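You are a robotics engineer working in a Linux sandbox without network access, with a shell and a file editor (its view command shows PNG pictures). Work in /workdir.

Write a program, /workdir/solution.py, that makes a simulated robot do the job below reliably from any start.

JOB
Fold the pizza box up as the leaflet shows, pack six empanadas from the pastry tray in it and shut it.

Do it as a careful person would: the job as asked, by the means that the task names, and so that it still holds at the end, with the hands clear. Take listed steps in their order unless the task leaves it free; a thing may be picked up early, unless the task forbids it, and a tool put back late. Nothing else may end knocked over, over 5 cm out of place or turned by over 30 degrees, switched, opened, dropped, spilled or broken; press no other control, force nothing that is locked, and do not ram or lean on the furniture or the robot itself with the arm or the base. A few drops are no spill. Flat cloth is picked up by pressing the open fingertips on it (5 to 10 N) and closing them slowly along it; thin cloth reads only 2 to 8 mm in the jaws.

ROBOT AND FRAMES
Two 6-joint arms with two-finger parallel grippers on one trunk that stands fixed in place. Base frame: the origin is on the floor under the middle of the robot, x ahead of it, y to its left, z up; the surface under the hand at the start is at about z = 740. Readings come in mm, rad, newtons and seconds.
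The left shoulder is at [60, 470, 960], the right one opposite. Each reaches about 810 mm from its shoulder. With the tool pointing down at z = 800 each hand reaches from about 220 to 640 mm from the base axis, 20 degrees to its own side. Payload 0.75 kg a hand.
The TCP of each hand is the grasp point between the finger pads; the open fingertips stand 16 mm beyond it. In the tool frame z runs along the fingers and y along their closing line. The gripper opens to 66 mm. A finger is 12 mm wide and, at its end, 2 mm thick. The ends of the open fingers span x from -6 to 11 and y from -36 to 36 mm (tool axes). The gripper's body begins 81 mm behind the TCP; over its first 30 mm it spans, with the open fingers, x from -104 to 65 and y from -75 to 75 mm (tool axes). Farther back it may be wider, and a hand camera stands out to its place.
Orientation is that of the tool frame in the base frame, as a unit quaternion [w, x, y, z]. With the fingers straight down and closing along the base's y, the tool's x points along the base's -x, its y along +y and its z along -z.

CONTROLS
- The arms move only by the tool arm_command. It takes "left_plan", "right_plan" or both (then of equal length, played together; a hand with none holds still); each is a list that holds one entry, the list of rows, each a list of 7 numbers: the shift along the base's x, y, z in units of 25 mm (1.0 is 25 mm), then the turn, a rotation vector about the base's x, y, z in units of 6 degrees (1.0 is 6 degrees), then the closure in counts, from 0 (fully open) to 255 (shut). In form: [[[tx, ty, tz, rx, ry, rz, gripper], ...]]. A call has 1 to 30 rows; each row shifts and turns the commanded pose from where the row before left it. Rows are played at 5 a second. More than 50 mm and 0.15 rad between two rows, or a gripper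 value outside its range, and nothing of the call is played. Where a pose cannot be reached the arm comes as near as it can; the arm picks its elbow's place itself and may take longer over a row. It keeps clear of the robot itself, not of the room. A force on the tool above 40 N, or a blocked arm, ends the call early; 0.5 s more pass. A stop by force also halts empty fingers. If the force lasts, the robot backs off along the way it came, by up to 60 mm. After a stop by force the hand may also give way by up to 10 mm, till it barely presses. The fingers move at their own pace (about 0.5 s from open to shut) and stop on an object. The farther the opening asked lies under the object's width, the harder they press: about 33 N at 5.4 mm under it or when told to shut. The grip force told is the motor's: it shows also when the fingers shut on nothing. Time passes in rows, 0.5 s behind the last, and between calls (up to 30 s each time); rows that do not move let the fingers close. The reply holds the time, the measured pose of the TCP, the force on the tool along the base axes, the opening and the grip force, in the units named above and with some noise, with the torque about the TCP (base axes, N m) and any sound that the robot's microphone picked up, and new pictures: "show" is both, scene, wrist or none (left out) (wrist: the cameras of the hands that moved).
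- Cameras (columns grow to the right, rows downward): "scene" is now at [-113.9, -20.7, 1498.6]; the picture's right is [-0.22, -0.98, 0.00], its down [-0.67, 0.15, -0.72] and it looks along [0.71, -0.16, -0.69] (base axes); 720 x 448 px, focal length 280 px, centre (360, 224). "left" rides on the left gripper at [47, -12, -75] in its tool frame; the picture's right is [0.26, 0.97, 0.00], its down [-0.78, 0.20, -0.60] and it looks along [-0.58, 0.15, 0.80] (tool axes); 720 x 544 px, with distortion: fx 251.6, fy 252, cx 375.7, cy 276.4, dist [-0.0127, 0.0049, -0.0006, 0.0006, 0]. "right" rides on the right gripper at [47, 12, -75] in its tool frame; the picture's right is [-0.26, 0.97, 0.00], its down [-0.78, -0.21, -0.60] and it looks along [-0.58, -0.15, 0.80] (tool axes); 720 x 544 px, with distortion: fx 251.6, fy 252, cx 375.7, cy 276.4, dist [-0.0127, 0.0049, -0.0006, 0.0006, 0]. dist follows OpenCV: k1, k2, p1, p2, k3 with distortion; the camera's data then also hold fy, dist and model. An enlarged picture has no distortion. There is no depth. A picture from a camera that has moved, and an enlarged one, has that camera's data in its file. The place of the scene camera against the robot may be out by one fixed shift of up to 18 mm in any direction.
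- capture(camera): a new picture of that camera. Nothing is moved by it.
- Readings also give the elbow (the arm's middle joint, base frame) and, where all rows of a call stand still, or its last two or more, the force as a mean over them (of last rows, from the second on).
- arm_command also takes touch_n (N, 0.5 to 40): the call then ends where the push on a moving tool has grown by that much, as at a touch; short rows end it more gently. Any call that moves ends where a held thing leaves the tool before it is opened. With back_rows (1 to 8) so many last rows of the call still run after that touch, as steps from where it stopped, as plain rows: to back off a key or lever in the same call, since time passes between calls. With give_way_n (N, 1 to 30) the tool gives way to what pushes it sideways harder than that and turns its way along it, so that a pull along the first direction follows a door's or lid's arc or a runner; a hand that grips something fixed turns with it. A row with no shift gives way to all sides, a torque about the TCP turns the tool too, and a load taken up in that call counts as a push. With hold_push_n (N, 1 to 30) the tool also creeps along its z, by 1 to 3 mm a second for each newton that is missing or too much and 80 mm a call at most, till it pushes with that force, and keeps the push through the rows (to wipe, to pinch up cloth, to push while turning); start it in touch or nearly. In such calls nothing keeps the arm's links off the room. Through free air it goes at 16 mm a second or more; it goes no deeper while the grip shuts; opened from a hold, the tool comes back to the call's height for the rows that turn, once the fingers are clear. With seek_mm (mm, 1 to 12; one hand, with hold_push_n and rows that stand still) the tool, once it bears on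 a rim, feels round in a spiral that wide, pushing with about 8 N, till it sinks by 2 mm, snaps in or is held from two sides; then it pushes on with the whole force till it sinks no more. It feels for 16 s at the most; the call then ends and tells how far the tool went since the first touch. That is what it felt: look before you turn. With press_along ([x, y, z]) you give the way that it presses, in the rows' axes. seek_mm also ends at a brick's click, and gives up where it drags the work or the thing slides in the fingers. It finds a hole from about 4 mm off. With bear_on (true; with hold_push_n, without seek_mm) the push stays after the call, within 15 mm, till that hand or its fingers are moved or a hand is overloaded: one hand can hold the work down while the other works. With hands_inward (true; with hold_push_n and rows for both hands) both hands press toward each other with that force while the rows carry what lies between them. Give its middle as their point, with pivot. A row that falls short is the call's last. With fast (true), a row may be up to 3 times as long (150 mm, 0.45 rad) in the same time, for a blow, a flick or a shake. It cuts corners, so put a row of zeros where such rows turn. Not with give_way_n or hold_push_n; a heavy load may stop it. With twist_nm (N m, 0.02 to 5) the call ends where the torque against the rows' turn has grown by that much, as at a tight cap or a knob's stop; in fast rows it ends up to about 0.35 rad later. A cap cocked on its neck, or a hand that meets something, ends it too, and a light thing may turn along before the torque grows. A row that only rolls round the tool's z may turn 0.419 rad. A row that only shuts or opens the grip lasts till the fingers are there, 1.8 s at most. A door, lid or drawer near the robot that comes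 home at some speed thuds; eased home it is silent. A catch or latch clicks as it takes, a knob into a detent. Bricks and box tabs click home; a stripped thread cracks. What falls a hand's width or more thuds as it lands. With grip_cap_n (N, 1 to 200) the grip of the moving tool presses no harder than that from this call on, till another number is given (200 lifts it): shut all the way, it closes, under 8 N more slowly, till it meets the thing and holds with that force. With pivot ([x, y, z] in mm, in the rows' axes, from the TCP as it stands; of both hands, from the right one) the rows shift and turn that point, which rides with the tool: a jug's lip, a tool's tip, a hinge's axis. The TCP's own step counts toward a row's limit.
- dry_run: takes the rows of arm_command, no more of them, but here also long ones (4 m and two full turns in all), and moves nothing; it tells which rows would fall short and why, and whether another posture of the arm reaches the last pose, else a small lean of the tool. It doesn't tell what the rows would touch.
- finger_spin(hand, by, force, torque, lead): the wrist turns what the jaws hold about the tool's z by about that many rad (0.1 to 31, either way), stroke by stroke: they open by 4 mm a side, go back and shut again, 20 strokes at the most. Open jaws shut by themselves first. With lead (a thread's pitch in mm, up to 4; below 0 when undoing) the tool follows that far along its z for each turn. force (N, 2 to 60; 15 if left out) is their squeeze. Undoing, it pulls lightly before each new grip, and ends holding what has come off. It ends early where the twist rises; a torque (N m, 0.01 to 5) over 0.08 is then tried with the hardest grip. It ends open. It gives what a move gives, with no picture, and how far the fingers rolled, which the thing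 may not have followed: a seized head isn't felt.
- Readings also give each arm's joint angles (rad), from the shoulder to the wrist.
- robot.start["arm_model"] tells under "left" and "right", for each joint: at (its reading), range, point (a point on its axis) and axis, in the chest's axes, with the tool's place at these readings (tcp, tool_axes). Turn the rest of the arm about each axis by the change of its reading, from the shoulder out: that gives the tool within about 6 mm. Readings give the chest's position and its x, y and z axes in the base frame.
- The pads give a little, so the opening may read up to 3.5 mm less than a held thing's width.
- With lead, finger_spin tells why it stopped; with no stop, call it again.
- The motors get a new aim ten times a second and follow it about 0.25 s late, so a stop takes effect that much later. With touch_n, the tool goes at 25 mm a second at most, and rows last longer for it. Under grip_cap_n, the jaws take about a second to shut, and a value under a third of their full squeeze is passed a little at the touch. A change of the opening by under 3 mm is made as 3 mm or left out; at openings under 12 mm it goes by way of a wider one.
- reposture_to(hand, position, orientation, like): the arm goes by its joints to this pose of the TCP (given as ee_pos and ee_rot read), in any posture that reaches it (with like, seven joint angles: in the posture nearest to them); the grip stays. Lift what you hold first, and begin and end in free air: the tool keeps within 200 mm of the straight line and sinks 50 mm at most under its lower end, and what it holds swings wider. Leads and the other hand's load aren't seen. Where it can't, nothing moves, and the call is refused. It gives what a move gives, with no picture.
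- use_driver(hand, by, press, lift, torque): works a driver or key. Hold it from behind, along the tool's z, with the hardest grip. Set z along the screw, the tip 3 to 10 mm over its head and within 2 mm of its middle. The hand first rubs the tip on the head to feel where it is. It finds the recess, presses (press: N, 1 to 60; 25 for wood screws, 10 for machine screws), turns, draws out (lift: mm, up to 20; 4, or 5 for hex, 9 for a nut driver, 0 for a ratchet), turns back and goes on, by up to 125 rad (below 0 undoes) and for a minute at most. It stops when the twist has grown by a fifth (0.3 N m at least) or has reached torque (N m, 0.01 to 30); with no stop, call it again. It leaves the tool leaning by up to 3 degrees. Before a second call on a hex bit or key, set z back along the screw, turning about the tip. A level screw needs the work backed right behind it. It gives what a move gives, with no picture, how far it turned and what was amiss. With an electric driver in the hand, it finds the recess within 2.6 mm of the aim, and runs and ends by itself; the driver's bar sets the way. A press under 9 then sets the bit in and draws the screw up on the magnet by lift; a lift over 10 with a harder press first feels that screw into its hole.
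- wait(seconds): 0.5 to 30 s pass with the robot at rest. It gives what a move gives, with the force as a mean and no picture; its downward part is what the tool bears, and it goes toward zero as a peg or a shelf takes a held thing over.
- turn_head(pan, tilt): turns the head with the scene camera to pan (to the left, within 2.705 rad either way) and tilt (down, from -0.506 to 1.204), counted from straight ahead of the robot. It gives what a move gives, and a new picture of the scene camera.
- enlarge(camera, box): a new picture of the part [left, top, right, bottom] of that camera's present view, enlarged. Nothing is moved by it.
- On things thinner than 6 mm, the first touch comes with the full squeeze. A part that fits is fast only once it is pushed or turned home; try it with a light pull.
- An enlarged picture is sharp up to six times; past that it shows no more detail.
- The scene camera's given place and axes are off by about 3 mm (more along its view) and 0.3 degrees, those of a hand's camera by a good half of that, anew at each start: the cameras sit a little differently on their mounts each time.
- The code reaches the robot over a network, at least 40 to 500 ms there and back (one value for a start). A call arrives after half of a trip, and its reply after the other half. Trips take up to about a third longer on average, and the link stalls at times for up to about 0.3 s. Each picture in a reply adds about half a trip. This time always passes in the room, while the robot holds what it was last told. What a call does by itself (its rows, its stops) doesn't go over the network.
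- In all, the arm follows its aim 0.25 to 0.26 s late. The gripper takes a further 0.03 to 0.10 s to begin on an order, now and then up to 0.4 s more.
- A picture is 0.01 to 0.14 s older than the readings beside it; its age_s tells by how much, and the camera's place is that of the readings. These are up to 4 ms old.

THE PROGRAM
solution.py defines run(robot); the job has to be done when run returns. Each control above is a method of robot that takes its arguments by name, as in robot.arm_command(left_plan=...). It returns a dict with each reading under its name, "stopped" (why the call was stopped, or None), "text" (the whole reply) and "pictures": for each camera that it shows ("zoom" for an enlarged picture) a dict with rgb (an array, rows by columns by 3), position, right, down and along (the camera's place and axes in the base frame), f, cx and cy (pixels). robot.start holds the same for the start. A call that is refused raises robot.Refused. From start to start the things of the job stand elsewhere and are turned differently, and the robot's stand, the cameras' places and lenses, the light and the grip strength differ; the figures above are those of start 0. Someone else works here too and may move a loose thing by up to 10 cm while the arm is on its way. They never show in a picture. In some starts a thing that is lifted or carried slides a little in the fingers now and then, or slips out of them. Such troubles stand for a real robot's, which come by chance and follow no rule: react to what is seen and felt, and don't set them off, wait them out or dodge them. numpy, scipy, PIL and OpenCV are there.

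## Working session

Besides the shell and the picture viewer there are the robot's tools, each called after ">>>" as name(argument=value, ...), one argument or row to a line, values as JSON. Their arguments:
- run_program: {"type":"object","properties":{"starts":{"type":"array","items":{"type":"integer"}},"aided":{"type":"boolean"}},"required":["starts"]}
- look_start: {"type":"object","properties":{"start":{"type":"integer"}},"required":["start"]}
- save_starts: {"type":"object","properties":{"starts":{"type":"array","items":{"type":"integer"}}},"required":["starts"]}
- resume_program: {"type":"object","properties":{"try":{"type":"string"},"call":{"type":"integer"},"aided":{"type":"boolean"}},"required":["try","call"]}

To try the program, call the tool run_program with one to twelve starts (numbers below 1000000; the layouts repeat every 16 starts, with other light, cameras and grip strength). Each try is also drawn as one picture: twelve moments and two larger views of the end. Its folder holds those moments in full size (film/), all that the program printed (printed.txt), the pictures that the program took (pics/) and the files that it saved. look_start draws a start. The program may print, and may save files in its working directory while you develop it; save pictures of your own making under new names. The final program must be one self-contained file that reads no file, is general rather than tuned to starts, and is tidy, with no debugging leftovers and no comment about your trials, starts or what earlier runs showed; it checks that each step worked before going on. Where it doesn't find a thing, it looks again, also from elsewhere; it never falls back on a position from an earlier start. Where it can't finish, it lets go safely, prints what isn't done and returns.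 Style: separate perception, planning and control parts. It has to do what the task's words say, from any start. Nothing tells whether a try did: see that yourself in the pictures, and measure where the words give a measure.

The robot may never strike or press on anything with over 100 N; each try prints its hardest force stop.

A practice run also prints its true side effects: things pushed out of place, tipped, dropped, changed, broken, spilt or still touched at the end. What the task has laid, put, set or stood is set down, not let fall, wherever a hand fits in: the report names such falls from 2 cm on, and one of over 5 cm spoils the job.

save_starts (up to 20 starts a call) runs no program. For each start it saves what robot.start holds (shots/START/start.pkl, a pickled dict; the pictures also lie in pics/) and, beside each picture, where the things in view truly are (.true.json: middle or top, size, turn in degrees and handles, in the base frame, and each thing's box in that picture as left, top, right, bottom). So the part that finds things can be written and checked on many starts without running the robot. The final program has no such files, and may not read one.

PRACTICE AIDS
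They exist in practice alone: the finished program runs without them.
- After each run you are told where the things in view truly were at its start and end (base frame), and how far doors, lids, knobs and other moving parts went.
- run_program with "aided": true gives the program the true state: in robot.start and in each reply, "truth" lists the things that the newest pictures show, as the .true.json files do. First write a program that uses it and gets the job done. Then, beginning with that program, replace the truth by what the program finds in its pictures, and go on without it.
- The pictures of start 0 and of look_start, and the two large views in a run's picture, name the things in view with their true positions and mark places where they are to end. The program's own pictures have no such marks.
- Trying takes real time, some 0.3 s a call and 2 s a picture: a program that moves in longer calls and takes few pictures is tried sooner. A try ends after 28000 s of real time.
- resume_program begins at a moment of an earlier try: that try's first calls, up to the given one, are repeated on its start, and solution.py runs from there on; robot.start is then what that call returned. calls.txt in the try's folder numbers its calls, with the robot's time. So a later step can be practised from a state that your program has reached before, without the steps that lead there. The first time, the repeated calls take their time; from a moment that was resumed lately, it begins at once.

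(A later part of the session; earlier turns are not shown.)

```bash
cd /workdir && ls dev runs | head -120 && wc -l dev/*.py && cat dev/base.py
```

```text
dev:
base.py
c1.py
c2.py
c3.py
c4.py
ctl.py
e1.py
e10.py
e11.py
e12.py
e13.py
e14.py
e15.py
e16.py
e17.py
e18.py
e19.py
e2.py
e20.py
e21.py
e22.py
e23.py
e24.py
e25.py
e26.py
e27.py
e3.py
e4.py
e5.py
e6.py
e7.py
e8.py
e9.py
flat.py
g1.py
harness.py
k1.py
kin.py
mk.sh
r1.py
r2.py
sheet.py
show.sh
sk.py
util.py

runs:
002_start0
003_start0
004_start0
005_start0
006_start0
006_start1
006_start14
006_start7
007_start0
008_start0
009_start0
010_start0
011_start1
012_start1
013_start1
014_start1
015_start1
016_start4
017_start4
018_start0
019_start0
020_start0
021_start1
022_start1
023_start3
024_start3
025_start3
026_start3
027_start3
028_start3
029_start3
030_start3
031_start3
032_start3
033_start3
034_start3
035_start3
036_start3
037_start3
   43 dev/base.py
    9 dev/c1.py
   45 dev/c2.py
    7 dev/c3.py
   15 dev/c4.py
  101 dev/ctl.py
   26 dev/e1.py
   26 dev/e10.py
   33 dev/e11.py
   10 dev/e12.py
   38 dev/e13.py
   37 dev/e14.py
    9 dev/e15.py
   25 dev/e16.py
   30 dev/e17.py
   10 dev/e18.py
   12 dev/e19.py
   22 dev/e2.py
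   10 dev/e20.py
   31 dev/e21.py
   25 dev/e22.py
    8 dev/e23.py
    9 dev/e24.py
   18 dev/e25.py
   21 dev/e26.py
   11 dev/e27.py
   33 dev/e3.py
   18 dev/e4.py
   24 dev/e5.py
   25 dev/e6.py
   19 dev/e7.py
   20 dev/e8.py
   20 dev/e9.py
   65 dev/flat.py
   35 dev/g1.py
   67 dev/harness.py
   23 dev/k1.py
   29 dev/kin.py
    8 dev/r1.py
   13 dev/r2.py
   13 dev/sheet.py
  193 dev/sk.py
   25 dev/util.py
 1261 total
import numpy as np, cv2, pickle
from scipy.spatial.transform import Rotation as Rot
np.set_printoptions(precision=2,suppress=True,linewidth=200)
def rx(a): c,s=np.cos(a),np.sin(a); return np.array([[1,0,0],[0,c,-s],[0,s,c]])
def ry(a): c,s=np.cos(a),np.sin(a); return np.array([[c,0,s],[0,1,0],[-s,0,c]])
def rz(a): c,s=np.cos(a),np.sin(a); return np.array([[c,-s,0],[s,c,0],[0,0,1]])
def rv(R): return Rot.from_matrix(R).as_rotvec()
def mat(v): return Rot.from_rotvec(v).as_matrix()
def quat(q): return Rot.from_quat([q[1],q[2],q[3],q[0]]).as_matrix()
rad=np.radians; deg=np.degrees
DOWN=np.diag([-1.,1,-1])
SIGN={'left':-1,'right':1}
def shoulder(h): return np.array([60.,-470.*SIGN[h],960.])
QMIN=np.array([-3.054,-1.815,0.035,-3.054,-1.832,-3.054]); QMAX=np.array([3.054,1.2217,3.106,3.054,2.199,3.054])
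def fk(h,q,jac=False):
    s=SIGN[h]; p=shoulder(h); P=[p,p]; R=rz(s*q[0]); A=[np.array([0,0,s*1.]),R[:,1]]
    R=R@ry(q[1]); p=p+R@[59.55,0,300]; P.append(p); A.append(R[:,1])
    R=R@ry(q[2]); p=p+R@[0,0,300]; P.append(p); A.append(s*R[:,2])
    R=R@rz(s*q[3]); P.append(p); A.append(R[:,1])
    R=R@ry(q[4]); p=p+R@[0,0,199.7]; P.append(p); A.append(s*R[:,2])
    R=R@rz(s*q[5])
    if jac:
        P=np.array(P);A=np.array(A)
        return p,R,np.vstack([np.cross(A,p-P).T,A.T]),P
    return p,R
def ik(h,p,R,flip=False):
    s=SIGN[h]; w=np.asarray(p)-199.7*R[:,2]-shoulder(h)
    psi=np.arctan2(w[1],w[0]); r=np.hypot(w[0],w[1]); d=np.linalg.norm(w)
    L1=np.hypot(59.55,300); off=np.arctan2(59.55,300)
    c=(d*d-L1*L1-300**2)/(2*L1*300)
    if abs(c)>1: return None
    e=np.arccos(c); a=np.arctan2(r,w[2])-np.arctan2(300*np.sin(e),L1+300*np.cos(e))
    q2=a-off; q3=e+off
    W=(rz(psi)@ry(q2+q3)).T@R
    b=np.arccos(np.clip(W[2,2],-1,1)); a1=np.arctan2(W[1,2],W[0,2]); a3=np.arctan2(W[2,1],-W[2,0])
    if flip: b=-b; a1-=np.pi*np.sign(a1); a3-=np.pi*np.sign(a3)
    return np.array([s*psi,q2,q3,s*a1,b,s*a3])
def qof(r,h): return np.array(r[h+'_joint angles'])[[0,1,3,4,5,6]]
def pose(r,h): return np.array(r[h+'_ee_pos'],float),quat(r[h+'_ee_rot'])
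def rows_between(p0,R0,p1,R1,g,step=30,turn=0.12,n=None):
    d=np.asarray(p1)-p0; w=rv(R1@R0.T)
    n=n or max(1,int(np.ceil(max(np.linalg.norm(d)/step,np.linalg.norm(w)/turn))))
    return [[*map(float,d/n/25),*map(float,deg(w)/n/6),float(g)]]*n
```

```bash
cd /workdir && cat dev/ctl.py dev/harness.py dev/mk.sh dev/show.sh
```

```text
def gravity(h,q):
    p,R,J,P=fk(h,q,True); tau=np.zeros(6)
    for pt,n,m in (((P[1]+P[2])/2,2,.8),((P[2]+P[3])/2,3,.6),(P[3],3,.4),(P[3]+R[:,2]*100,6,.8)):
        tau[:n]+=m*np.sum(J[3:,:n].T*np.cross(pt-P[:n],[0,0,-1]),1)
    return tau/[1,700,450,60,60,30]
LAG0=rad([.17,.3,.42,.16,.2,.2]); LAG1=rad([0,.75,0,0,0,0]); SAG=rad([0,1.15,.35,.35,.25,0])
KP=np.array([180,205,230,70,120,30.])
class Arm:
    def __init__(s,S,h,par):
        s.S=S; s.h=h; s.dq=rad(par[:6]); s.base=np.array(par[6:9]); s.flex=rad(np.r_[0,par[9:13],0])
        s.q=qof(S.r,h); s.sg=np.zeros(6); s.cmd=fk(h,s.q-SAG*gravity(h,s.q)); s.gap=66.; s.bias=(np.zeros(3),np.eye(3)); s.flip=False; s.W=np.zeros(6); s.load=np.zeros(6)
        s.goal=s.true()
    def q_read(s):
        p,R=pose(s.S.r,s.h); q=qof(s.S.r,s.h); p0,R0,J,_=fk(s.h,q,True)
        e=np.r_[p-p0,rv(R@R0.T)*100]; J=J*np.r_[1,1,1,100,100,100][:,None]*np.r_[1,1,1,.01,.01,.01][:,None]
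        return q+np.linalg.solve(J[:3].T@J[:3]+np.eye(6)*1e4,J[:3].T@e[:3])
    def true(s):
        q=s.q_read(); p,R=fk(s.h,q+s.dq+s.flex*gravity(s.h,q)); return p+s.base,R
    def joints(s,p,R):
        qs=[ik(s.h,p-s.base,R,f) for f in (False,True)]
        qs=[q for q in qs if q is not None and (q>QMIN+.04).all() and (q<QMAX-.04).all()]
        if not qs: raise RuntimeError(f'out of reach {p} {ik(s.h,p-s.base,R)}')
        q=min(qs,key=lambda q:abs(q-s.q).sum())
        return q-s.dq-s.flex*gravity(s.h,q)
    def row(s,q,gap,W=None):
        if W is not None: s.W=W
        p,R,J,_=fk(s.h,q,True); load=(J[:3].T@s.W[:3]/1000+J[3:].T@s.W[3:])/KP
        s.sg=np.clip(s.sg+(q+load-s.q-s.load)/rad(.08),-1,1); s.q=q; s.load=load; tau=gravity(s.h,q)
        qc=q+(LAG0+LAG1*abs(tau-load*KP/7.3))*s.sg-SAG*tau+load
        p,R=fk(s.h,qc); p=p-s.bias[0]; R=R@s.bias[1].T
        d=p-s.cmd[0]; w=rv(R@s.cmd[1].T); n=int(max(np.linalg.norm(d)/48,np.linalg.norm(w)/.148))+1
        s.cmd=(p,R); s.gap=gap
        return [[*map(float,d/25/n),*map(float,deg(w)/6/n),counts(gap)]]*n
    def rows(s,way,step=25,turn=.1,hold=1):
        rows=[]
        for w in way:
            p,R,g=w[:3]; p0,R0=s.goal; g0=s.gap; d=p-p0; a=rv(R@R0.T); W0=s.W; W=w[3] if len(w)>3 else np.zeros(6)
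            n=max(1,int(np.ceil(max(np.linalg.norm(d)/step,np.linalg.norm(a)/turn,np.linalg.norm((W-W0)[:3])/8))))
            for i in range(1,n+1): rows+=s.row(s.joints(p0+d*i/n,mat(a*i/n)@R0),g0+(g-g0)*i/n,W0+(W-W0)*i/n)
            s.goal=(np.array(p,float),R)
        return rows+[[0]*6+[counts(s.gap)]]*hold
    def play(s,rows,show=None,**k):
        for i in range(0,len(rows),30):
            kk=dict(k)
            if show and i+30>=len(rows): kk['show']=show
            r=s.S.call(**{s.h+'_plan':[rows[i:i+30]]},**kk)
            if r['stopped']:
                s.cmd=pose(r,s.h); s.bias=(np.zeros(3),np.eye(3)); s.q=s.q_read(); s.goal=s.true(); s.W=np.zeros(6); s.load=np.zeros(6); break
        return r
    def learn(s):
        p,R=fk(s.h,s.q_read()); p0,R0=fk(s.h,s.q)
        s.bias=(s.bias[0]+p-p0,R0.T@R@s.bias[1])
    def go(s,way,step=25,turn=.1,hold=1,free=False,**k):
        r=s.play(s.rows(way,step,turn,hold),**k)
        if free and not r['stopped']: s.learn()
        return r
    def travel(s,p,R,gap=None,hold=1,**k):
        q0=s.joints(*s.goal); q1=s.joints(p,R); gap=s.gap if gap is None else gap; n=2
        while True:
            pp=[fk(s.h,q0+(q1-q0)*i/n) for i in range(n+1)]
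            if all(np.linalg.norm(a[0]-b[0])<30 and np.linalg.norm(rv(a[1]@b[1].T))<.12 for a,b in zip(pp,pp[1:])): break
            n+=1
        rows=sum((s.row(q0+(q1-q0)*i/n,gap) for i in range(1,n+1)),[]); s.goal=(np.array(p,float),R)
        r=s.play(rows+[[0]*6+[counts(gap)]]*hold,**k)
        if not r['stopped']: s.learn()
        return r
    def tips(s):
        p,R=s.true(); g=s.S.r[s.h+'_finger_gap']; return p+R@[0,-g/2,16],p+R@[0,g/2,16]
PAR={(0,'right'):[-.6,0,.3,1.2,3.2,-1.9,9,.3,.4,0,-.7,.2,0],(0,'left'):[1.2,.1,1,-2.7,1.1,0,7.2,.9,3,.3,-1.3,.2,.2],
 (7,'right'):[.4,.8,-.7,-2.4,.5,-1.9,-2.2,2.5,1.1,-.2,.1,.3,-.2],(7,'left'):[.8,0,1.2,-2.3,-.3,-.9,0,-.2,4,.3,-1.4,.2,.4]}
PIV={'pizza box':(0,0),'back wall':(0,-111.6),'front wall':(0,111.6),'left side':(126.5,0),'right side':(-126.5,0)}
def truebox(S,r=None):
    r=r or S.call('capture',camera='scene'); a=[];b=[];dirs=[]
    for t in r['truth']:
        n=t['name'].replace('pizza box ','')
        if n in PIV: a.append(PIV[n]); b.append(t.get('pivot',t['centre'])[:2])
        if n=='pizza box': y0=t['yaw']+180
    a=np.array(a,float);b=np.array(b,float);a0,b0=a.mean(0),b.mean(0);Hh=(a-a0).T@(b-b0)
    y=np.arctan2(Hh[0,1]-Hh[1,0],Hh[0,0]+Hh[1,1]) if len(a)>2 else rad(y0)
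    return np.r_[b0-rz(y)[:2,:2]@a0,740],deg(y)
PAR[1,'right']=[-.7,-.5,1.4,2,-1.9,.9,-6,-2.4,-1.2,.2,-1.4,-.3,0]; PAR[1,'left']=[.1,.3,.4,-.2,-1.1,.7,-2.4,2,5.8,0,-.3,.1,.2]
def calibrate(A,org,yaw,views=None):
    S=A.S; h=A.h; B=rz(rad(yaw)); L=[]
    views=views or [((20,40,170),0,0,0),((0,60,130),0,-20,70),((60,-60,150),15,10,-60),((-20,-100,150),-15,0,40),((-80,60,140),0,20,0),((-40,0,200),20,-10,-30)]
    for a,tx,ty,tz in views:
        R=rx(rad(tx))@ry(rad(ty))@rz(rad(tz))@DOWN
        c=A.travel(org+B@a,R,hold=2,show='wrist')['pictures'][h]
        p,R=pose(S.r,h); pt,Rt=A.true(); dR=Rt@R.T
        x0=np.r_[pt+dR@(c['position']-p)-c['position'],rv(dR)]
        x,res,*_=fit(c,org,yaw,x=x0)
        pt=c['position']+x[:3]+mat(x[3:])@(p-c['position']); Rt=mat(x[3:])@R
        if np.median(abs(res))<.4 and len(res)>90: L.append((A.q_read(),pt,Rt))
        def f(z):
            out=[]
            for q,pt,Rt in L:
                p,R=fk(h,q+rad(z[:6])+rad(np.r_[0,z[9:13],0])*gravity(h,q))
                out+=[p+z[6:9]+R@z[13:16]-pt,200*rv(R@Rt.T)]
            return np.r_[np.concatenate(out),z/np.r_[1,1,1,3,3,3,8,8,4,.3,1,.3,.3,1.5,1.5,2.5]*.7]
        z=least_squares(f,np.zeros(16),loss='soft_l1').x
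        A.dq=rad(z[:6]); A.base=z[6:9]; A.flex=rad(np.r_[0,z[9:13],0]); A.goal=fk(h,A.q+A.dq+A.flex*gravity(h,A.q)); A.goal=(A.goal[0]+A.base,A.goal[1])
    print('cal',len(L),z,'rms',np.sqrt(np.mean(f(z)[:-16]**2)).round(2))
def proj(c,P):
    P=np.asarray(P,float); d=P-c['position']
    x=d@c['right']/(d@c['along']); y=d@c['down']/(d@c['along'])
    if 'dist' in c:
        k1,k2,p1,p2,k3=c['dist']; r2=x*x+y*y
        s=1+k1*r2+k2*r2**2+k3*r2**3
        x,y=x*s+2*p1*x*y+p2*(r2+2*x*x), y*s+p1*(r2+2*y*y)+2*p2*x*y
    return np.stack([c['f']*x+c['cx'],c.get('fy',c['f'])*y+c['cy']],-1)
def counts(gap): return float(np.clip(255*(1-gap/66.),0,255))
class H:
    def __init__(s,robot):
        s.robot=robot; s.r=robot.start; s.log=[]
        s.cmd={h:pose(s.r,h) for h in SIGN}; s.gap={h:66. for h in SIGN}
        s.corr={h:(np.zeros(3),np.eye(3)) for h in SIGN}; s.T={}; s.upd(s.r)
    def upd(s,r):
        for t in r.get('truth',[]): s.T[t['name'].replace('pizza box ','')]=t
    def call(s,name='arm_command',**k):
        r=getattr(s.robot,name)(**k)
        if 'right_ee_pos' in r: s.r=r
        s.upd(r); s.log.append((name,k,{a:b for a,b in r.items() if a!='pictures'},{a:{x:y for x,y in b.items() if x!='rgb'} for a,b in r['pictures'].items()}))
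        if r.get('stopped'): print('STOP',r['stopped'].split('):')[-1][:45],end='')
        for l in r['text'].split('\n'):
            if 'out of reach' in l or 'sound' in l: print('   !!',l)
        return r
    def save(s): pickle.dump(s.log,open('log.pkl','wb'))
    def true(s,h):
        p,R=pose(s.r,h); dp,dR=s.corr[h]; return p+dp,dR@R
    def go(s,h,way,step=30,turn=0.12,hold=1,**k):
        """way: list of (p,R,gap[,n]) true poses"""
        dp,dR=s.corr[h]; rows=[]; p0,R0=s.cmd[h]; g0=s.gap[h]
        for w in way:
            p,R,g=w[:3]; p=np.asarray(p,float)-dp; R=dR.T@R
            rr=rows_between(p0,R0,p,R,0,step,turn,w[3] if len(w)>3 else None)
            rows+=[r[:6]+[counts(g0+(g-g0)*(i+1)/len(rr))] for i,r in enumerate(rr)]; p0,R0,g0=p,R,g
        rows+=[[0]*6+[counts(g0)]]*hold
        show=k.pop('show',None)
        for i in range(0,len(rows),30):
            kk=dict(k); 
            if show and i+30>=len(rows): kk['show']=show
            r=s.call(**{h+'_plan':[rows[i:i+30]]},**kk)
            if r['stopped']: s.cmd[h]=pose(r,h); s.gap[h]=g0; return r
        s.cmd[h]=(p0,R0); s.gap[h]=g0
        return r
    def box(s):
        t=s.T['pizza box']; c=np.array(t['centre']); c[2]=740
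        return c,t['yaw']+180
    def calib(s,h,org=None,yaw=None):
        c=s.call('capture',camera=h)['pictures'][h]
        if org is None: org,yaw=s.box()
        x,res,*_=fit(c,org,yaw); p,R=pose(s.r,h)
        s.corr[h]=(c['position']+x[:3]+mat(x[3:])@(p-c['position'])-p,mat(x[3:]))
        print('calib',s.corr[h][0],deg(x[3:]),len(res),np.median(abs(res)).round(2))
    def angles(s,r=None):
        r=r or s.r
        ab=lambda n:''.join(w[0] for w in n.split()[2:])
        return ' '.join(f"{ab(t['name'])}={t['now']:.1f}" for t in r.get('truth',[]) if 'now' in t and s.changed(t))+' '+' '.join(f"box{t['centre']},{t['yaw']},t{t['tilt']}" for t in r.get('truth',[]) if t['name']=='pizza box')
    def changed(s,t):
        s.seen=getattr(s,'seen',{}); c=abs(s.seen.get(t['name'],0)-t['now'])>.9
        if c: s.seen[t['name']]=t['now']
        return c
    def zoom(s,P,half=80):
        c=s.robot.start['pictures']['scene'] if 'scene' in s.robot.start['pictures'] else s.scene
        u=proj(c,np.array(P,float)); w=half*c['f']/((np.array(P)-c['position'])@c['along'])
        return s.call('enlarge',camera='scene',box=[int(u[0]-1.6*w),int(u[1]-w),int(u[0]+1.6*w),int(u[1]+w)])
import builtins
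_out=open('out.txt','w')
def print(*a,**k): builtins.print(*a,**k,file=_out,flush=True)
#!/bin/bash
# mk.sh exp.py
cd /workdir
( cat dev/base.py; sed -n '3,/^if __name__/p' dev/flat.py | head -n -1; cat dev/harness.py dev/ctl.py dev/sk.py; cat dev/$1 ) > solution.py
python3 -m py_compile solution.py
#!/bin/bash
# show.sh cols width [skip]
cd /workdir; d=$(ls -d runs/* | tail -1); cat $d/out.txt; tail -5 $d/printed.txt; python3 dev/sheet.py ${1:-4} ${2:-360} $(ls $d/pics/*.png | grep -v /000_ | tail -n +${3:-1})
```

```bash
cd /workdir && cat dev/sk.py
```

```text
TABLE=740.
def now(S,name):
    a=[t['now'] for t in S.r['truth'] if t['name']=='pizza box '+name]
    if not a: a=[t['now'] for t in S.call('capture',camera='right')['truth'] if t['name']=='pizza box '+name]
    return a[0] if a else S.T[name]['now']
def ckpt(S,A,tag,**more):
    d={k:v for k,v in A.__dict__.items() if k!='S'}
    pickle.dump((d,more),open(f'ck_{tag}.pkl','wb')); print('CKPT',tag,'t',S.r['time_s'],'calls',len(S.log)); S.save()
def restore(robot,path):
    S=H(robot); A=Arm(S,'right',np.zeros(13)); d,more=pickle.load(open(path,'rb')); A.__dict__.update(d); return S,A,more
class Site:
    """hinge at the origin, the flap lies toward -x"""
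    def __init__(s,S,A,P,ang,L,sA):
        s.S,s.A,s.P,s.ang,s.L,s.sA=S,A,P,ang,L,sA; s.z=3.; s.find()
    def find(s):
        org,yaw=truebox(s.S); B=rz(rad(yaw)); s.org=org+B@[*s.P,0]; s.B=B@rz(rad(s.ang))
    def tool(s,x,z,roll,gap,N=0,ask=None):
        R=s.B@ry(rad(roll))@rz(rad(-90*s.sA))@DOWN
        d=R@[0,s.sA*gap/2,16]; F=np.array([0,0,-N*1.])
        return s.org+s.B@[x,0,s.z+z]-d,R,gap if ask is None else ask,np.r_[F,np.cross(d,F)/1000]
    def tips(s): return [s.B.T@(t-s.org) for t in s.A.tips()][::-s.sA]
    def rep(s,n):
        t=s.tips(); r=s.S.r
        print(f" {n} A {t[0][0]:.1f},{t[0][2]-s.z:.1f} r {deg(np.arctan2(t[1][2]-t[0][2],t[0][0]-t[1][0])):.1f} g {r['right_finger_gap']} n {r['right_finger_force']} F",(s.B.T@r['right_force']).round()[[0,2]],'q5',int(deg(s.A.q[4])),s.S.angles().split('box')[0],end='|')
    def span(s,a,phi,roll):
        p,f=rad(roll),rad(phi); return a*np.cos(p)-1.5*np.sin(p)+s.L*np.cos(f-p)+1.5*np.sin(f-p)
    def rolled(s,a,phi0,roll0,roll):
        c=s.L*np.sin(rad(phi0-roll0))+a*(np.sin(rad(roll))-np.sin(rad(roll0)))
        return roll+deg(np.arcsin(min(c/s.L,.985)))
    def at(s,a,f,r,N,over):
        if f-r<=90: g=s.span(a,f,r); return s.tool(a,0,r,g,N,max(0,g-over))
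        th=rad(f-r); d=a*np.sin(rad(r))/np.sin(th); g=a*np.cos(rad(r))+d*np.cos(th)+.5
        p,R,k,W=s.tool(a,0,r,g,N*np.interp(f,[135,160],[1,.6]),max(0,g-over))
        F=np.array([0,0,.25/d*1000*np.cos(rad(f))]); arm=R@[0,-s.sA*g/2,16]
        return p,R,k,W+np.r_[F,np.cross(arm,F)/1000]
    def land(s,a,r0,g0,first=False,up=75):
        A=s.A; tool=s.tool
        if first: A.travel(*tool(a,up,r0,g0)[:3])
        else: A.go([tool(a,up,r0,g0)],hold=0)
        A.go([tool(a,14,r0,g0)],free=True)
        for k in range(3):
            A.go([tool(a,4,r0,g0),tool(a,-3,r0,g0)],step=4,hold=1); t=s.tips()[0]; e=t[0]-a
            print(f' land {e:.1f},{t[2]-s.z:.1f} F{s.S.r["right_force"][2]:.0f}',end='')
            s.z=t[2] if t[2]>s.z-2.5 else t[2]-1
            if abs(e)<2: break
            A.bias=(A.bias[0]+s.B@[e,0,0]*.8,A.bias[1]); A.go([tool(a,14,r0,g0)],hold=0)
    def stroke(s,phi0,target,cap,N=21,rmax=45,amax=42,first=False,wait=0,up=75):
        A=s.A; tool=s.tool; r0=-2.8 if phi0<8 else -1; f0=min(phi0,88)
        a=min(amax,62-s.span(0,f0,r0)); g0=min(66,s.span(a,f0,r0)+(4 if phi0<30 else 6))
        s.land(a,r0,g0,first,up); r1=rmax
        while r1>20 and s.rolled(a,f0,r0,r1)>target: r1-=1
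        A.go([tool(a,0,r0,g0,N),s.at(a,f0,r0,N,6 if phi0<50 else 2)],hold=4,grip_cap_n=cap); print(f' a={a:.0f}',end=''); s.rep('shut'); end=0
        if not s.S.r['stopped']:
            e=s.tips()[0][0]-a
            if e<-2.5:
                a+=e; A.bias=(A.bias[0],A.bias[1]); A.go([s.at(a,f0,r0,N,6 if phi0<50 else 2)],hold=2); s.rep('again')
            rs=np.linspace(r0,r1,13)[1:]; ph=np.array([s.rolled(a,f0,r0,r) for r in rs])
            if ph[-1]-r1>52: ph+=(min(target,r1+90)-ph[-1])*np.linspace(0,1,12)**3
            way=[s.at(a,f,r,N,np.interp(r,[15,45],[8,4]) if f-r<65 else 3) for r,f in zip(rs,ph)]; end=ph[-1]
            if end>=r1+89 and a>28 and target>end: way+=[s.at(a,f,r1,N,3) for f in np.linspace(end,target,4)[1:]]; end=target
            A.go(way,hold=1); print(f' aim {end:.0f}',end=''); s.rep('roll')
        if not s.S.r['stopped']:
            pause(s.S,wait if end>=target-1 else 1.5)
            rb=r1-(20 if end<100 else 35); fb=max(end-25,0) if end<50 else end*.55; g1=min(66,s.span(a,fb,rb)+10)
            A.go([s.at(a,min(end,r1+90),r1,N,2),s.at(a,fb,rb,N,0),tool(a,0,rb,g1,N*.6),tool(a,0,rb,g1),tool(a,8,rb,g1),tool(a,8,min(rb,10),min(66,g1+8))],hold=0)
        A.go([tool(a,up,0,66)],grip_cap_n=200,show='wrist')
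def chord(S,name): return now(S,name)+(.877*now(S,'inner wall') if name=='wall top' else now(S,'wall top') if name=='inner wall' else 0)
def fold(S,A,name,P,ang,L,sA,cap,goal,target,a0=None,**k):
    s=Site(S,A,P,ang,L,sA); print('---',name); phi=chord(S,name)
    for i in range(7):
        if phi>goal: break
        s.stroke(phi,target,cap,first=i==0,**(dict(k,amax=a0) if a0 and phi<9 else k)); phi=chord(S,name); o=s.org; s.find(); print(' SET',phi,'shift',(s.B.T@(s.org-o))[:2].round())
def drag(S,A,goal,yaw1,tol=8,pts=((0,80),(0,-290))):
    for i in range(5):
        org,yaw=truebox(S); print('drag',org[:2].round(),round(yaw,1))
        P=[(org+rz(rad(yaw))@[*p,0],np.r_[goal,740]+rz(rad(yaw1))@[*p,0]) for p in pts]
        a,b=max(P,key=lambda ab:np.linalg.norm(ab[0]-ab[1]))
        if np.linalg.norm(a-b)<tol: return
        R=rz(rad(90))@DOWN; R=ry(rad(6))@R
        def tool(p,z,N=0): return p+[0,0,z]-R@[0,0,16],R,0,np.r_[0,0,-N,0,0,0]
        A.travel(*tool(a,80)[:3]); A.go([tool(a,14)],free=True); A.go([tool(a,1),tool(a,3,6)],step=5,hold=0)
        b=b+(b-a)*.05+(b-a)/np.linalg.norm(b-a)*2
        A.go([tool(b,3,6),tool(b,3),tool(b,80)],step=10,turn=.04)
def ear(S,A,name,sx,sy,over,flip,N=4,wait=5):
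    org,yaw=truebox(S); B=rz(rad(yaw))@ry(rad(sx*(90-now(S,name.split()[0]+' side')))); Hh=org+rz(rad(yaw))@[126.5*sx,108.2*sy,1.5]; print('---',name)
    def tool(th,z,gap,N=0):
        Q=B@rz(rad(th*sx*sy)); return Hh+Q@[0,34*sy,z+16],Q@rz(rad(90*flip))@DOWN,gap,np.r_[0,0,-N,0,0,0]
    A.travel(*tool(0,75,26)[:3]); A.go([tool(0,60,26)],free=True); A.go([tool(0,22,26)],free=True)
    A.go([tool(0,22,0)],hold=3,grip_cap_n=15); print(S.angles())
    A.go([tool(t,22,0,N) for t in np.linspace(0,over,16)],turn=.14); print(S.angles(),S.r['right_force'])
    S.call('wait',seconds=wait)
    A.go([tool(t,22,0) for t in np.linspace(over,over*.6,6)]+[tool(over*.6,22,22)],turn=.14,hold=1,grip_cap_n=200); A.go([tool(over*.6,75,22)],show='wrist'); print(S.angles())
def rejoin(robot,path):
    S,A,m=restore(robot,path); h=A.h
    A.q=A.q_read(); A.cmd=fk(h,A.q-SAG*gravity(h,A.q)); A.goal=A.true(); A.bias=(np.zeros(3),np.eye(3)); A.gap=S.r[h+'_finger_gap']; A.W=np.zeros(6); A.load=np.zeros(6)
    return S,A,m
def pause(S,t):
    while t>0: S.call('wait',seconds=max(.5,min(t,30))); t-=30
def u2(a): return np.array([-np.cos(rad(a)),np.sin(rad(a))])
def allang(S):
    r=S.call('capture',camera='scene'); d={t['name'].replace('pizza box ',''):t for t in r['truth']}
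    ab=lambda n:''.join(w[0] for w in n.split())
    return ' '.join(f"{ab(n)}={t['now']:.0f}" for n,t in sorted(d.items()) if 'now' in t and abs(t['now'])>.9)+' box %.0f,%.0f,%.0f y%.0f t%s'%(*d['pizza box']['centre'],d['pizza box']['yaw']%360-180,d['pizza box']['tilt'])
def srep(s,n):
    t=s.tips(); r=s.S.r
    print(n,'A',t[0][[0,2]].round(1),'B',t[1][[0,2]].round(1),'g',r['right_finger_gap'],'n',r['right_finger_force'],'F',(s.B.T@r['right_force']).round()[[0,2]],allang(s.S))
def apex(th): return np.array([0,1.5])+49.3*u2(th)
def raise_front(S,A,dbg=True):
    s=Site(S,A,(0,111.6),-90,52,-1); s.z=0; th0=now(S,'front wall'); ps0=chord(S,'wall top')
    def st(th,ps,gap,N=0,a=20,ask=None):
        o=th+ps; P=apex(th)+a*u2(o)+gap/2*u2(o+90); return s.tool(P[0],P[1],o-90,gap,N,ask)
    A.travel(*st(th0,ps0,22,a=100)[:3]); A.go([st(th0,ps0,22,a=66)],free=True); A.go([st(th0,ps0,22)],free=True,show='wrist'); srep(s,'in')
    A.go([st(th0,ps0,3,ask=0)],hold=4,grip_cap_n=30); srep(s,'grip')
    for th,ps,N in ((20,max(ps0,50),2),(45,60,2),(68,68,4),(80,64,12),(92,55,16)):
        A.go([st(th,ps,3,N,ask=0)],step=6,show='wrist'); srep(s,(th,ps))
    pause(S,8); srep(s,'held')
    A.go([st(75,55,3,4,ask=0),st(52,46,3,0,ask=0),st(52,46,22)],grip_cap_n=200); A.go([st(52,46,22,a=80)],show='wrist'); srep(s,'out')
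def lock_front(S,A):
    s=Site(S,A,(0,111.6),-90,52,-1); s.z=0; th0=now(S,'front wall'); ps0=chord(S,'wall top')
    def st(th,top,inn,roll,gap,N,dx=0,lift=0,a=37):
        o=th+top+inn; H2=apex(th)+6.6*u2(th+top); face=roll+110
        if o<face: P=H2+47*u2(o)+1.5*u2(o-90)-17*u2(face)
        else: P=H2+(a-6.6)*u2(o)+1.5*u2(o-90)
        if o<200: P=P-2*u2(roll+180)
        if gap is None: gap=P[0]+1.5
        return s.tool(P[0]+dx-lift*.6,P[1]+lift,roll,gap,N)
    A.travel(*st(th0,ps0,0,35,46,0,lift=50)[:3]); A.go([st(th0,ps0,0,35,46,0,lift=12)],free=True,show='wrist'); srep(s,'hover')
    for k in ((th0,ps0,0,35,46,0),(56,62,0,35,46,4,2),(68,68,0,35,46,5,4),(80,68,2,30,46,6,6),(91,68,4,15,46,6,8),(91,82,10,0,46,6,8),(91,85,30,0,None,6,8),(91,86,55,0,None,6,8),(90,88,78,0,None,6,8),(90,90,90,0,None,6,8)):
        A.go([st(*k)],step=5,show='wrist',grip_cap_n=25); srep(s,k[:3])
        if S.r['stopped']: break
    else:
        p,R,g,W=st(*k); A.go([(p,R,0,W)],hold=3,show='wrist'); srep(s,'shut')
    p,R=A.goal; A.go([(p,R,max(30,A.gap))],hold=2); A.go([(p+[0,0,90],R,66)],show='wrist'); srep(s,'up')
def lock2(S,A,a=30):
    s=Site(S,A,(0,111.6),-90,52,-1); s.z=0; th0=now(S,'front wall'); t0=now(S,'wall top'); i0=now(S,'inner wall')
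    def st(th,top,inn,roll,gap,N,dx=0,lift=0):
        o=th+top+inn; H2=apex(th)+6.6*u2(th+top); P=H2+a*u2(o)+1.5*u2(o-90)
        if o<200: P=P-1*u2(roll+180)
        if gap is None: gap=P[0]+1.5
        return s.tool(P[0]+dx-lift*.3,P[1]+lift,roll,gap,N)
    A.travel(*st(th0,t0,i0,-10,50,0,lift=50)[:3]); A.go([st(th0,t0,i0,-10,50,0,lift=12)],free=True,show='wrist'); srep(s,'hover')
    for k in ((th0,t0,i0,-10,50,0),(58,3,96,-10,50,3,2),(70,4,97,-10,50,5,4),(82,5,97,-8,48,6,6),(91,5,97,-5,42,6,8),(91,8,120,0,None,6,8),(91,20,130,0,None,8,8),(91,50,115,0,None,8,8),(90,75,100,0,None,8,8),(90,90,90,0,None,8,8)):
        A.go([st(*k)],step=5,show='wrist',grip_cap_n=30); srep(s,k[:3])
        if S.r['stopped']: break
    else:
        p,R,g,W=st(*k); A.go([(p,R,0,W)],hold=3,show='wrist'); srep(s,'shut')
    p,R=A.goal; A.go([(p,R,max(30,A.gap))],hold=2); A.go([(p+[0,0,90],R,66)],show='wrist'); srep(s,'up')
def lock3(S,A,a=30):
    s=Site(S,A,(0,111.6),-90,52,-1); s.z=0; th0=now(S,'front wall'); t0=now(S,'wall top'); i0=now(S,'inner wall')
    def st(th,top,inn,roll,gap,N,dx=0,lift=0):
        o=th+top+inn; H2=apex(th)+6.6*u2(th+top); P=H2+a*u2(o)+1.5*u2(o-90)
        if o<200: P=P-1*u2(roll+180)
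        if gap is None: gap=P[0]+1.5
        return s.tool(P[0]+dx-lift*.3,P[1]+lift,roll,gap,N)
    A.travel(*st(th0,t0,i0,-10,50,0,lift=50)[:3]); A.go([st(th0,t0,i0,-10,50,0,lift=12)],free=True)
    A.go([st(*k) for k in ((th0,t0,i0,-10,50,0),(58,3,96,-10,50,3,2),(70,4,97,-10,50,5,4),(82,5,97,-8,48,6,6))],step=5); srep(s,'82')
    A.go([st(*k) for k in ((91,5,97,-5,42,6,8),(91,8,120,0,None,6,7))],step=5,grip_cap_n=40); srep(s,'120')
    if S.r['stopped']: return
    A.go([st(*k) for k in ((91,20,130,0,None,8,6),(91,50,115,0,None,8,5),(90,75,100,0,None,8,5),(90,90,90,0,None,8,5))],step=5); srep(s,'down')
    p,R,g,W=st(90,90,90,0,None,8,5); A.go([(p,R,0,W)],hold=3); srep(s,'shut')
    tA=s.tips()[0]; xB=tA[0]-8.5; l=51-tA[2]
    for ro in (0,6,12,18,24,30):
        g=(8.5+l*np.sin(rad(ro)))/np.cos(rad(ro)); z=51-l*np.cos(rad(ro))-g*np.sin(rad(ro))
        A.go([s.tool(xB+8.5,z,ro,g,20,0)],step=5,show='wrist'); srep(s,ro)
    A.go([s.tool(xB+8.5,z,0,20)],grip_cap_n=200,hold=2); srep(s,'open')
    p,R=A.goal; A.go([(p,R,40)],hold=1); A.go([(p+[0,0,90],R,66)],show='wrist'); srep(s,'up')
def wall_last(S,A,a=5,N=21):
    s=Site(S,A,(0,111.6),-90,52,-1); f0=now(S,'front wall'); r0=-1; s.z=5
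    g0=66; s.land(a,r0,g0,True,110)
    A.go([s.tool(a,0,r0,g0,N)],hold=1); srep(s,'landed')
    A.go([s.tool(a,0,r0,g0,N)]+[s.at(a,f0,r0,N,2)],hold=4,grip_cap_n=25); srep(s,'shut')
    way=[s.at(a,min(89,s.rolled(a,f0,r0,r)),r,N,3) for r in np.linspace(r0,38,10)[1:]]
    A.go(way); srep(s,'up')
    for r in (28,18,8,0):
        A.go([s.at(a,90,r,N,5)],show='wrist'); srep(s,r)
    pause(S,8); srep(s,'held')
    A.go([s.tool(a,0,0,50,N),s.tool(a,0,0,60)],grip_cap_n=200); srep(s,'open'); A.go([s.tool(a+10,110,0,66)],show='wrist'); srep(s,'out')
def lock4(S,A,e=26):
    s=Site(S,A,(0,111.6),-90,52,-1); s.z=0; th0=now(S,'front wall'); ps0=chord(S,'wall top'); a=53.6-e
    def st(th,top,inn,roll,gap,N,dx=0,lift=0,a=a):
        o=th+top+inn; H2=apex(th)+6.6*u2(th+top); face=roll+110
        if o<face: P=H2+47*u2(o)+1.5*u2(o-90)-e*u2(face)
        else: P=H2+(a-6.6)*u2(o)+1.5*u2(o-90)
        if o<200: P=P-2*u2(roll+180)
        if gap is None: gap=P[0]+1.5
        return s.tool(P[0]+dx-lift*.6,P[1]+lift,roll,gap,N)
    A.travel(*st(th0,ps0,0,35,46,0,lift=50)[:3]); A.go([st(th0,ps0,0,35,46,0,lift=12)],free=True,show='wrist'); srep(s,'hover')
    for k in ((th0,ps0,0,35,46,0),(54,66,0,35,46,3,2),(66,72,0,35,46,4,4),(80,72,2,30,46,6,6),(91,72,4,15,46,6,8),(91,88,8,0,46,8,8),(91,92,30,0,None,10,8),(91,92,55,0,None,8,7),(90,92,76,0,None,8,6),(90,90,90,0,None,8,6)):
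        A.go([st(*k)],step=5,show='wrist',grip_cap_n=30); srep(s,k[:3])
        if S.r['stopped']: break
    else:
        p,R,g,W=st(*k); A.go([(p,R,0,W)],hold=3,show='wrist'); srep(s,'shut')
    p,R=A.goal; A.go([(p,R,max(30,A.gap))],hold=2); A.go([(p+[0,0,90],R,66)],show='wrist'); srep(s,'up')
```

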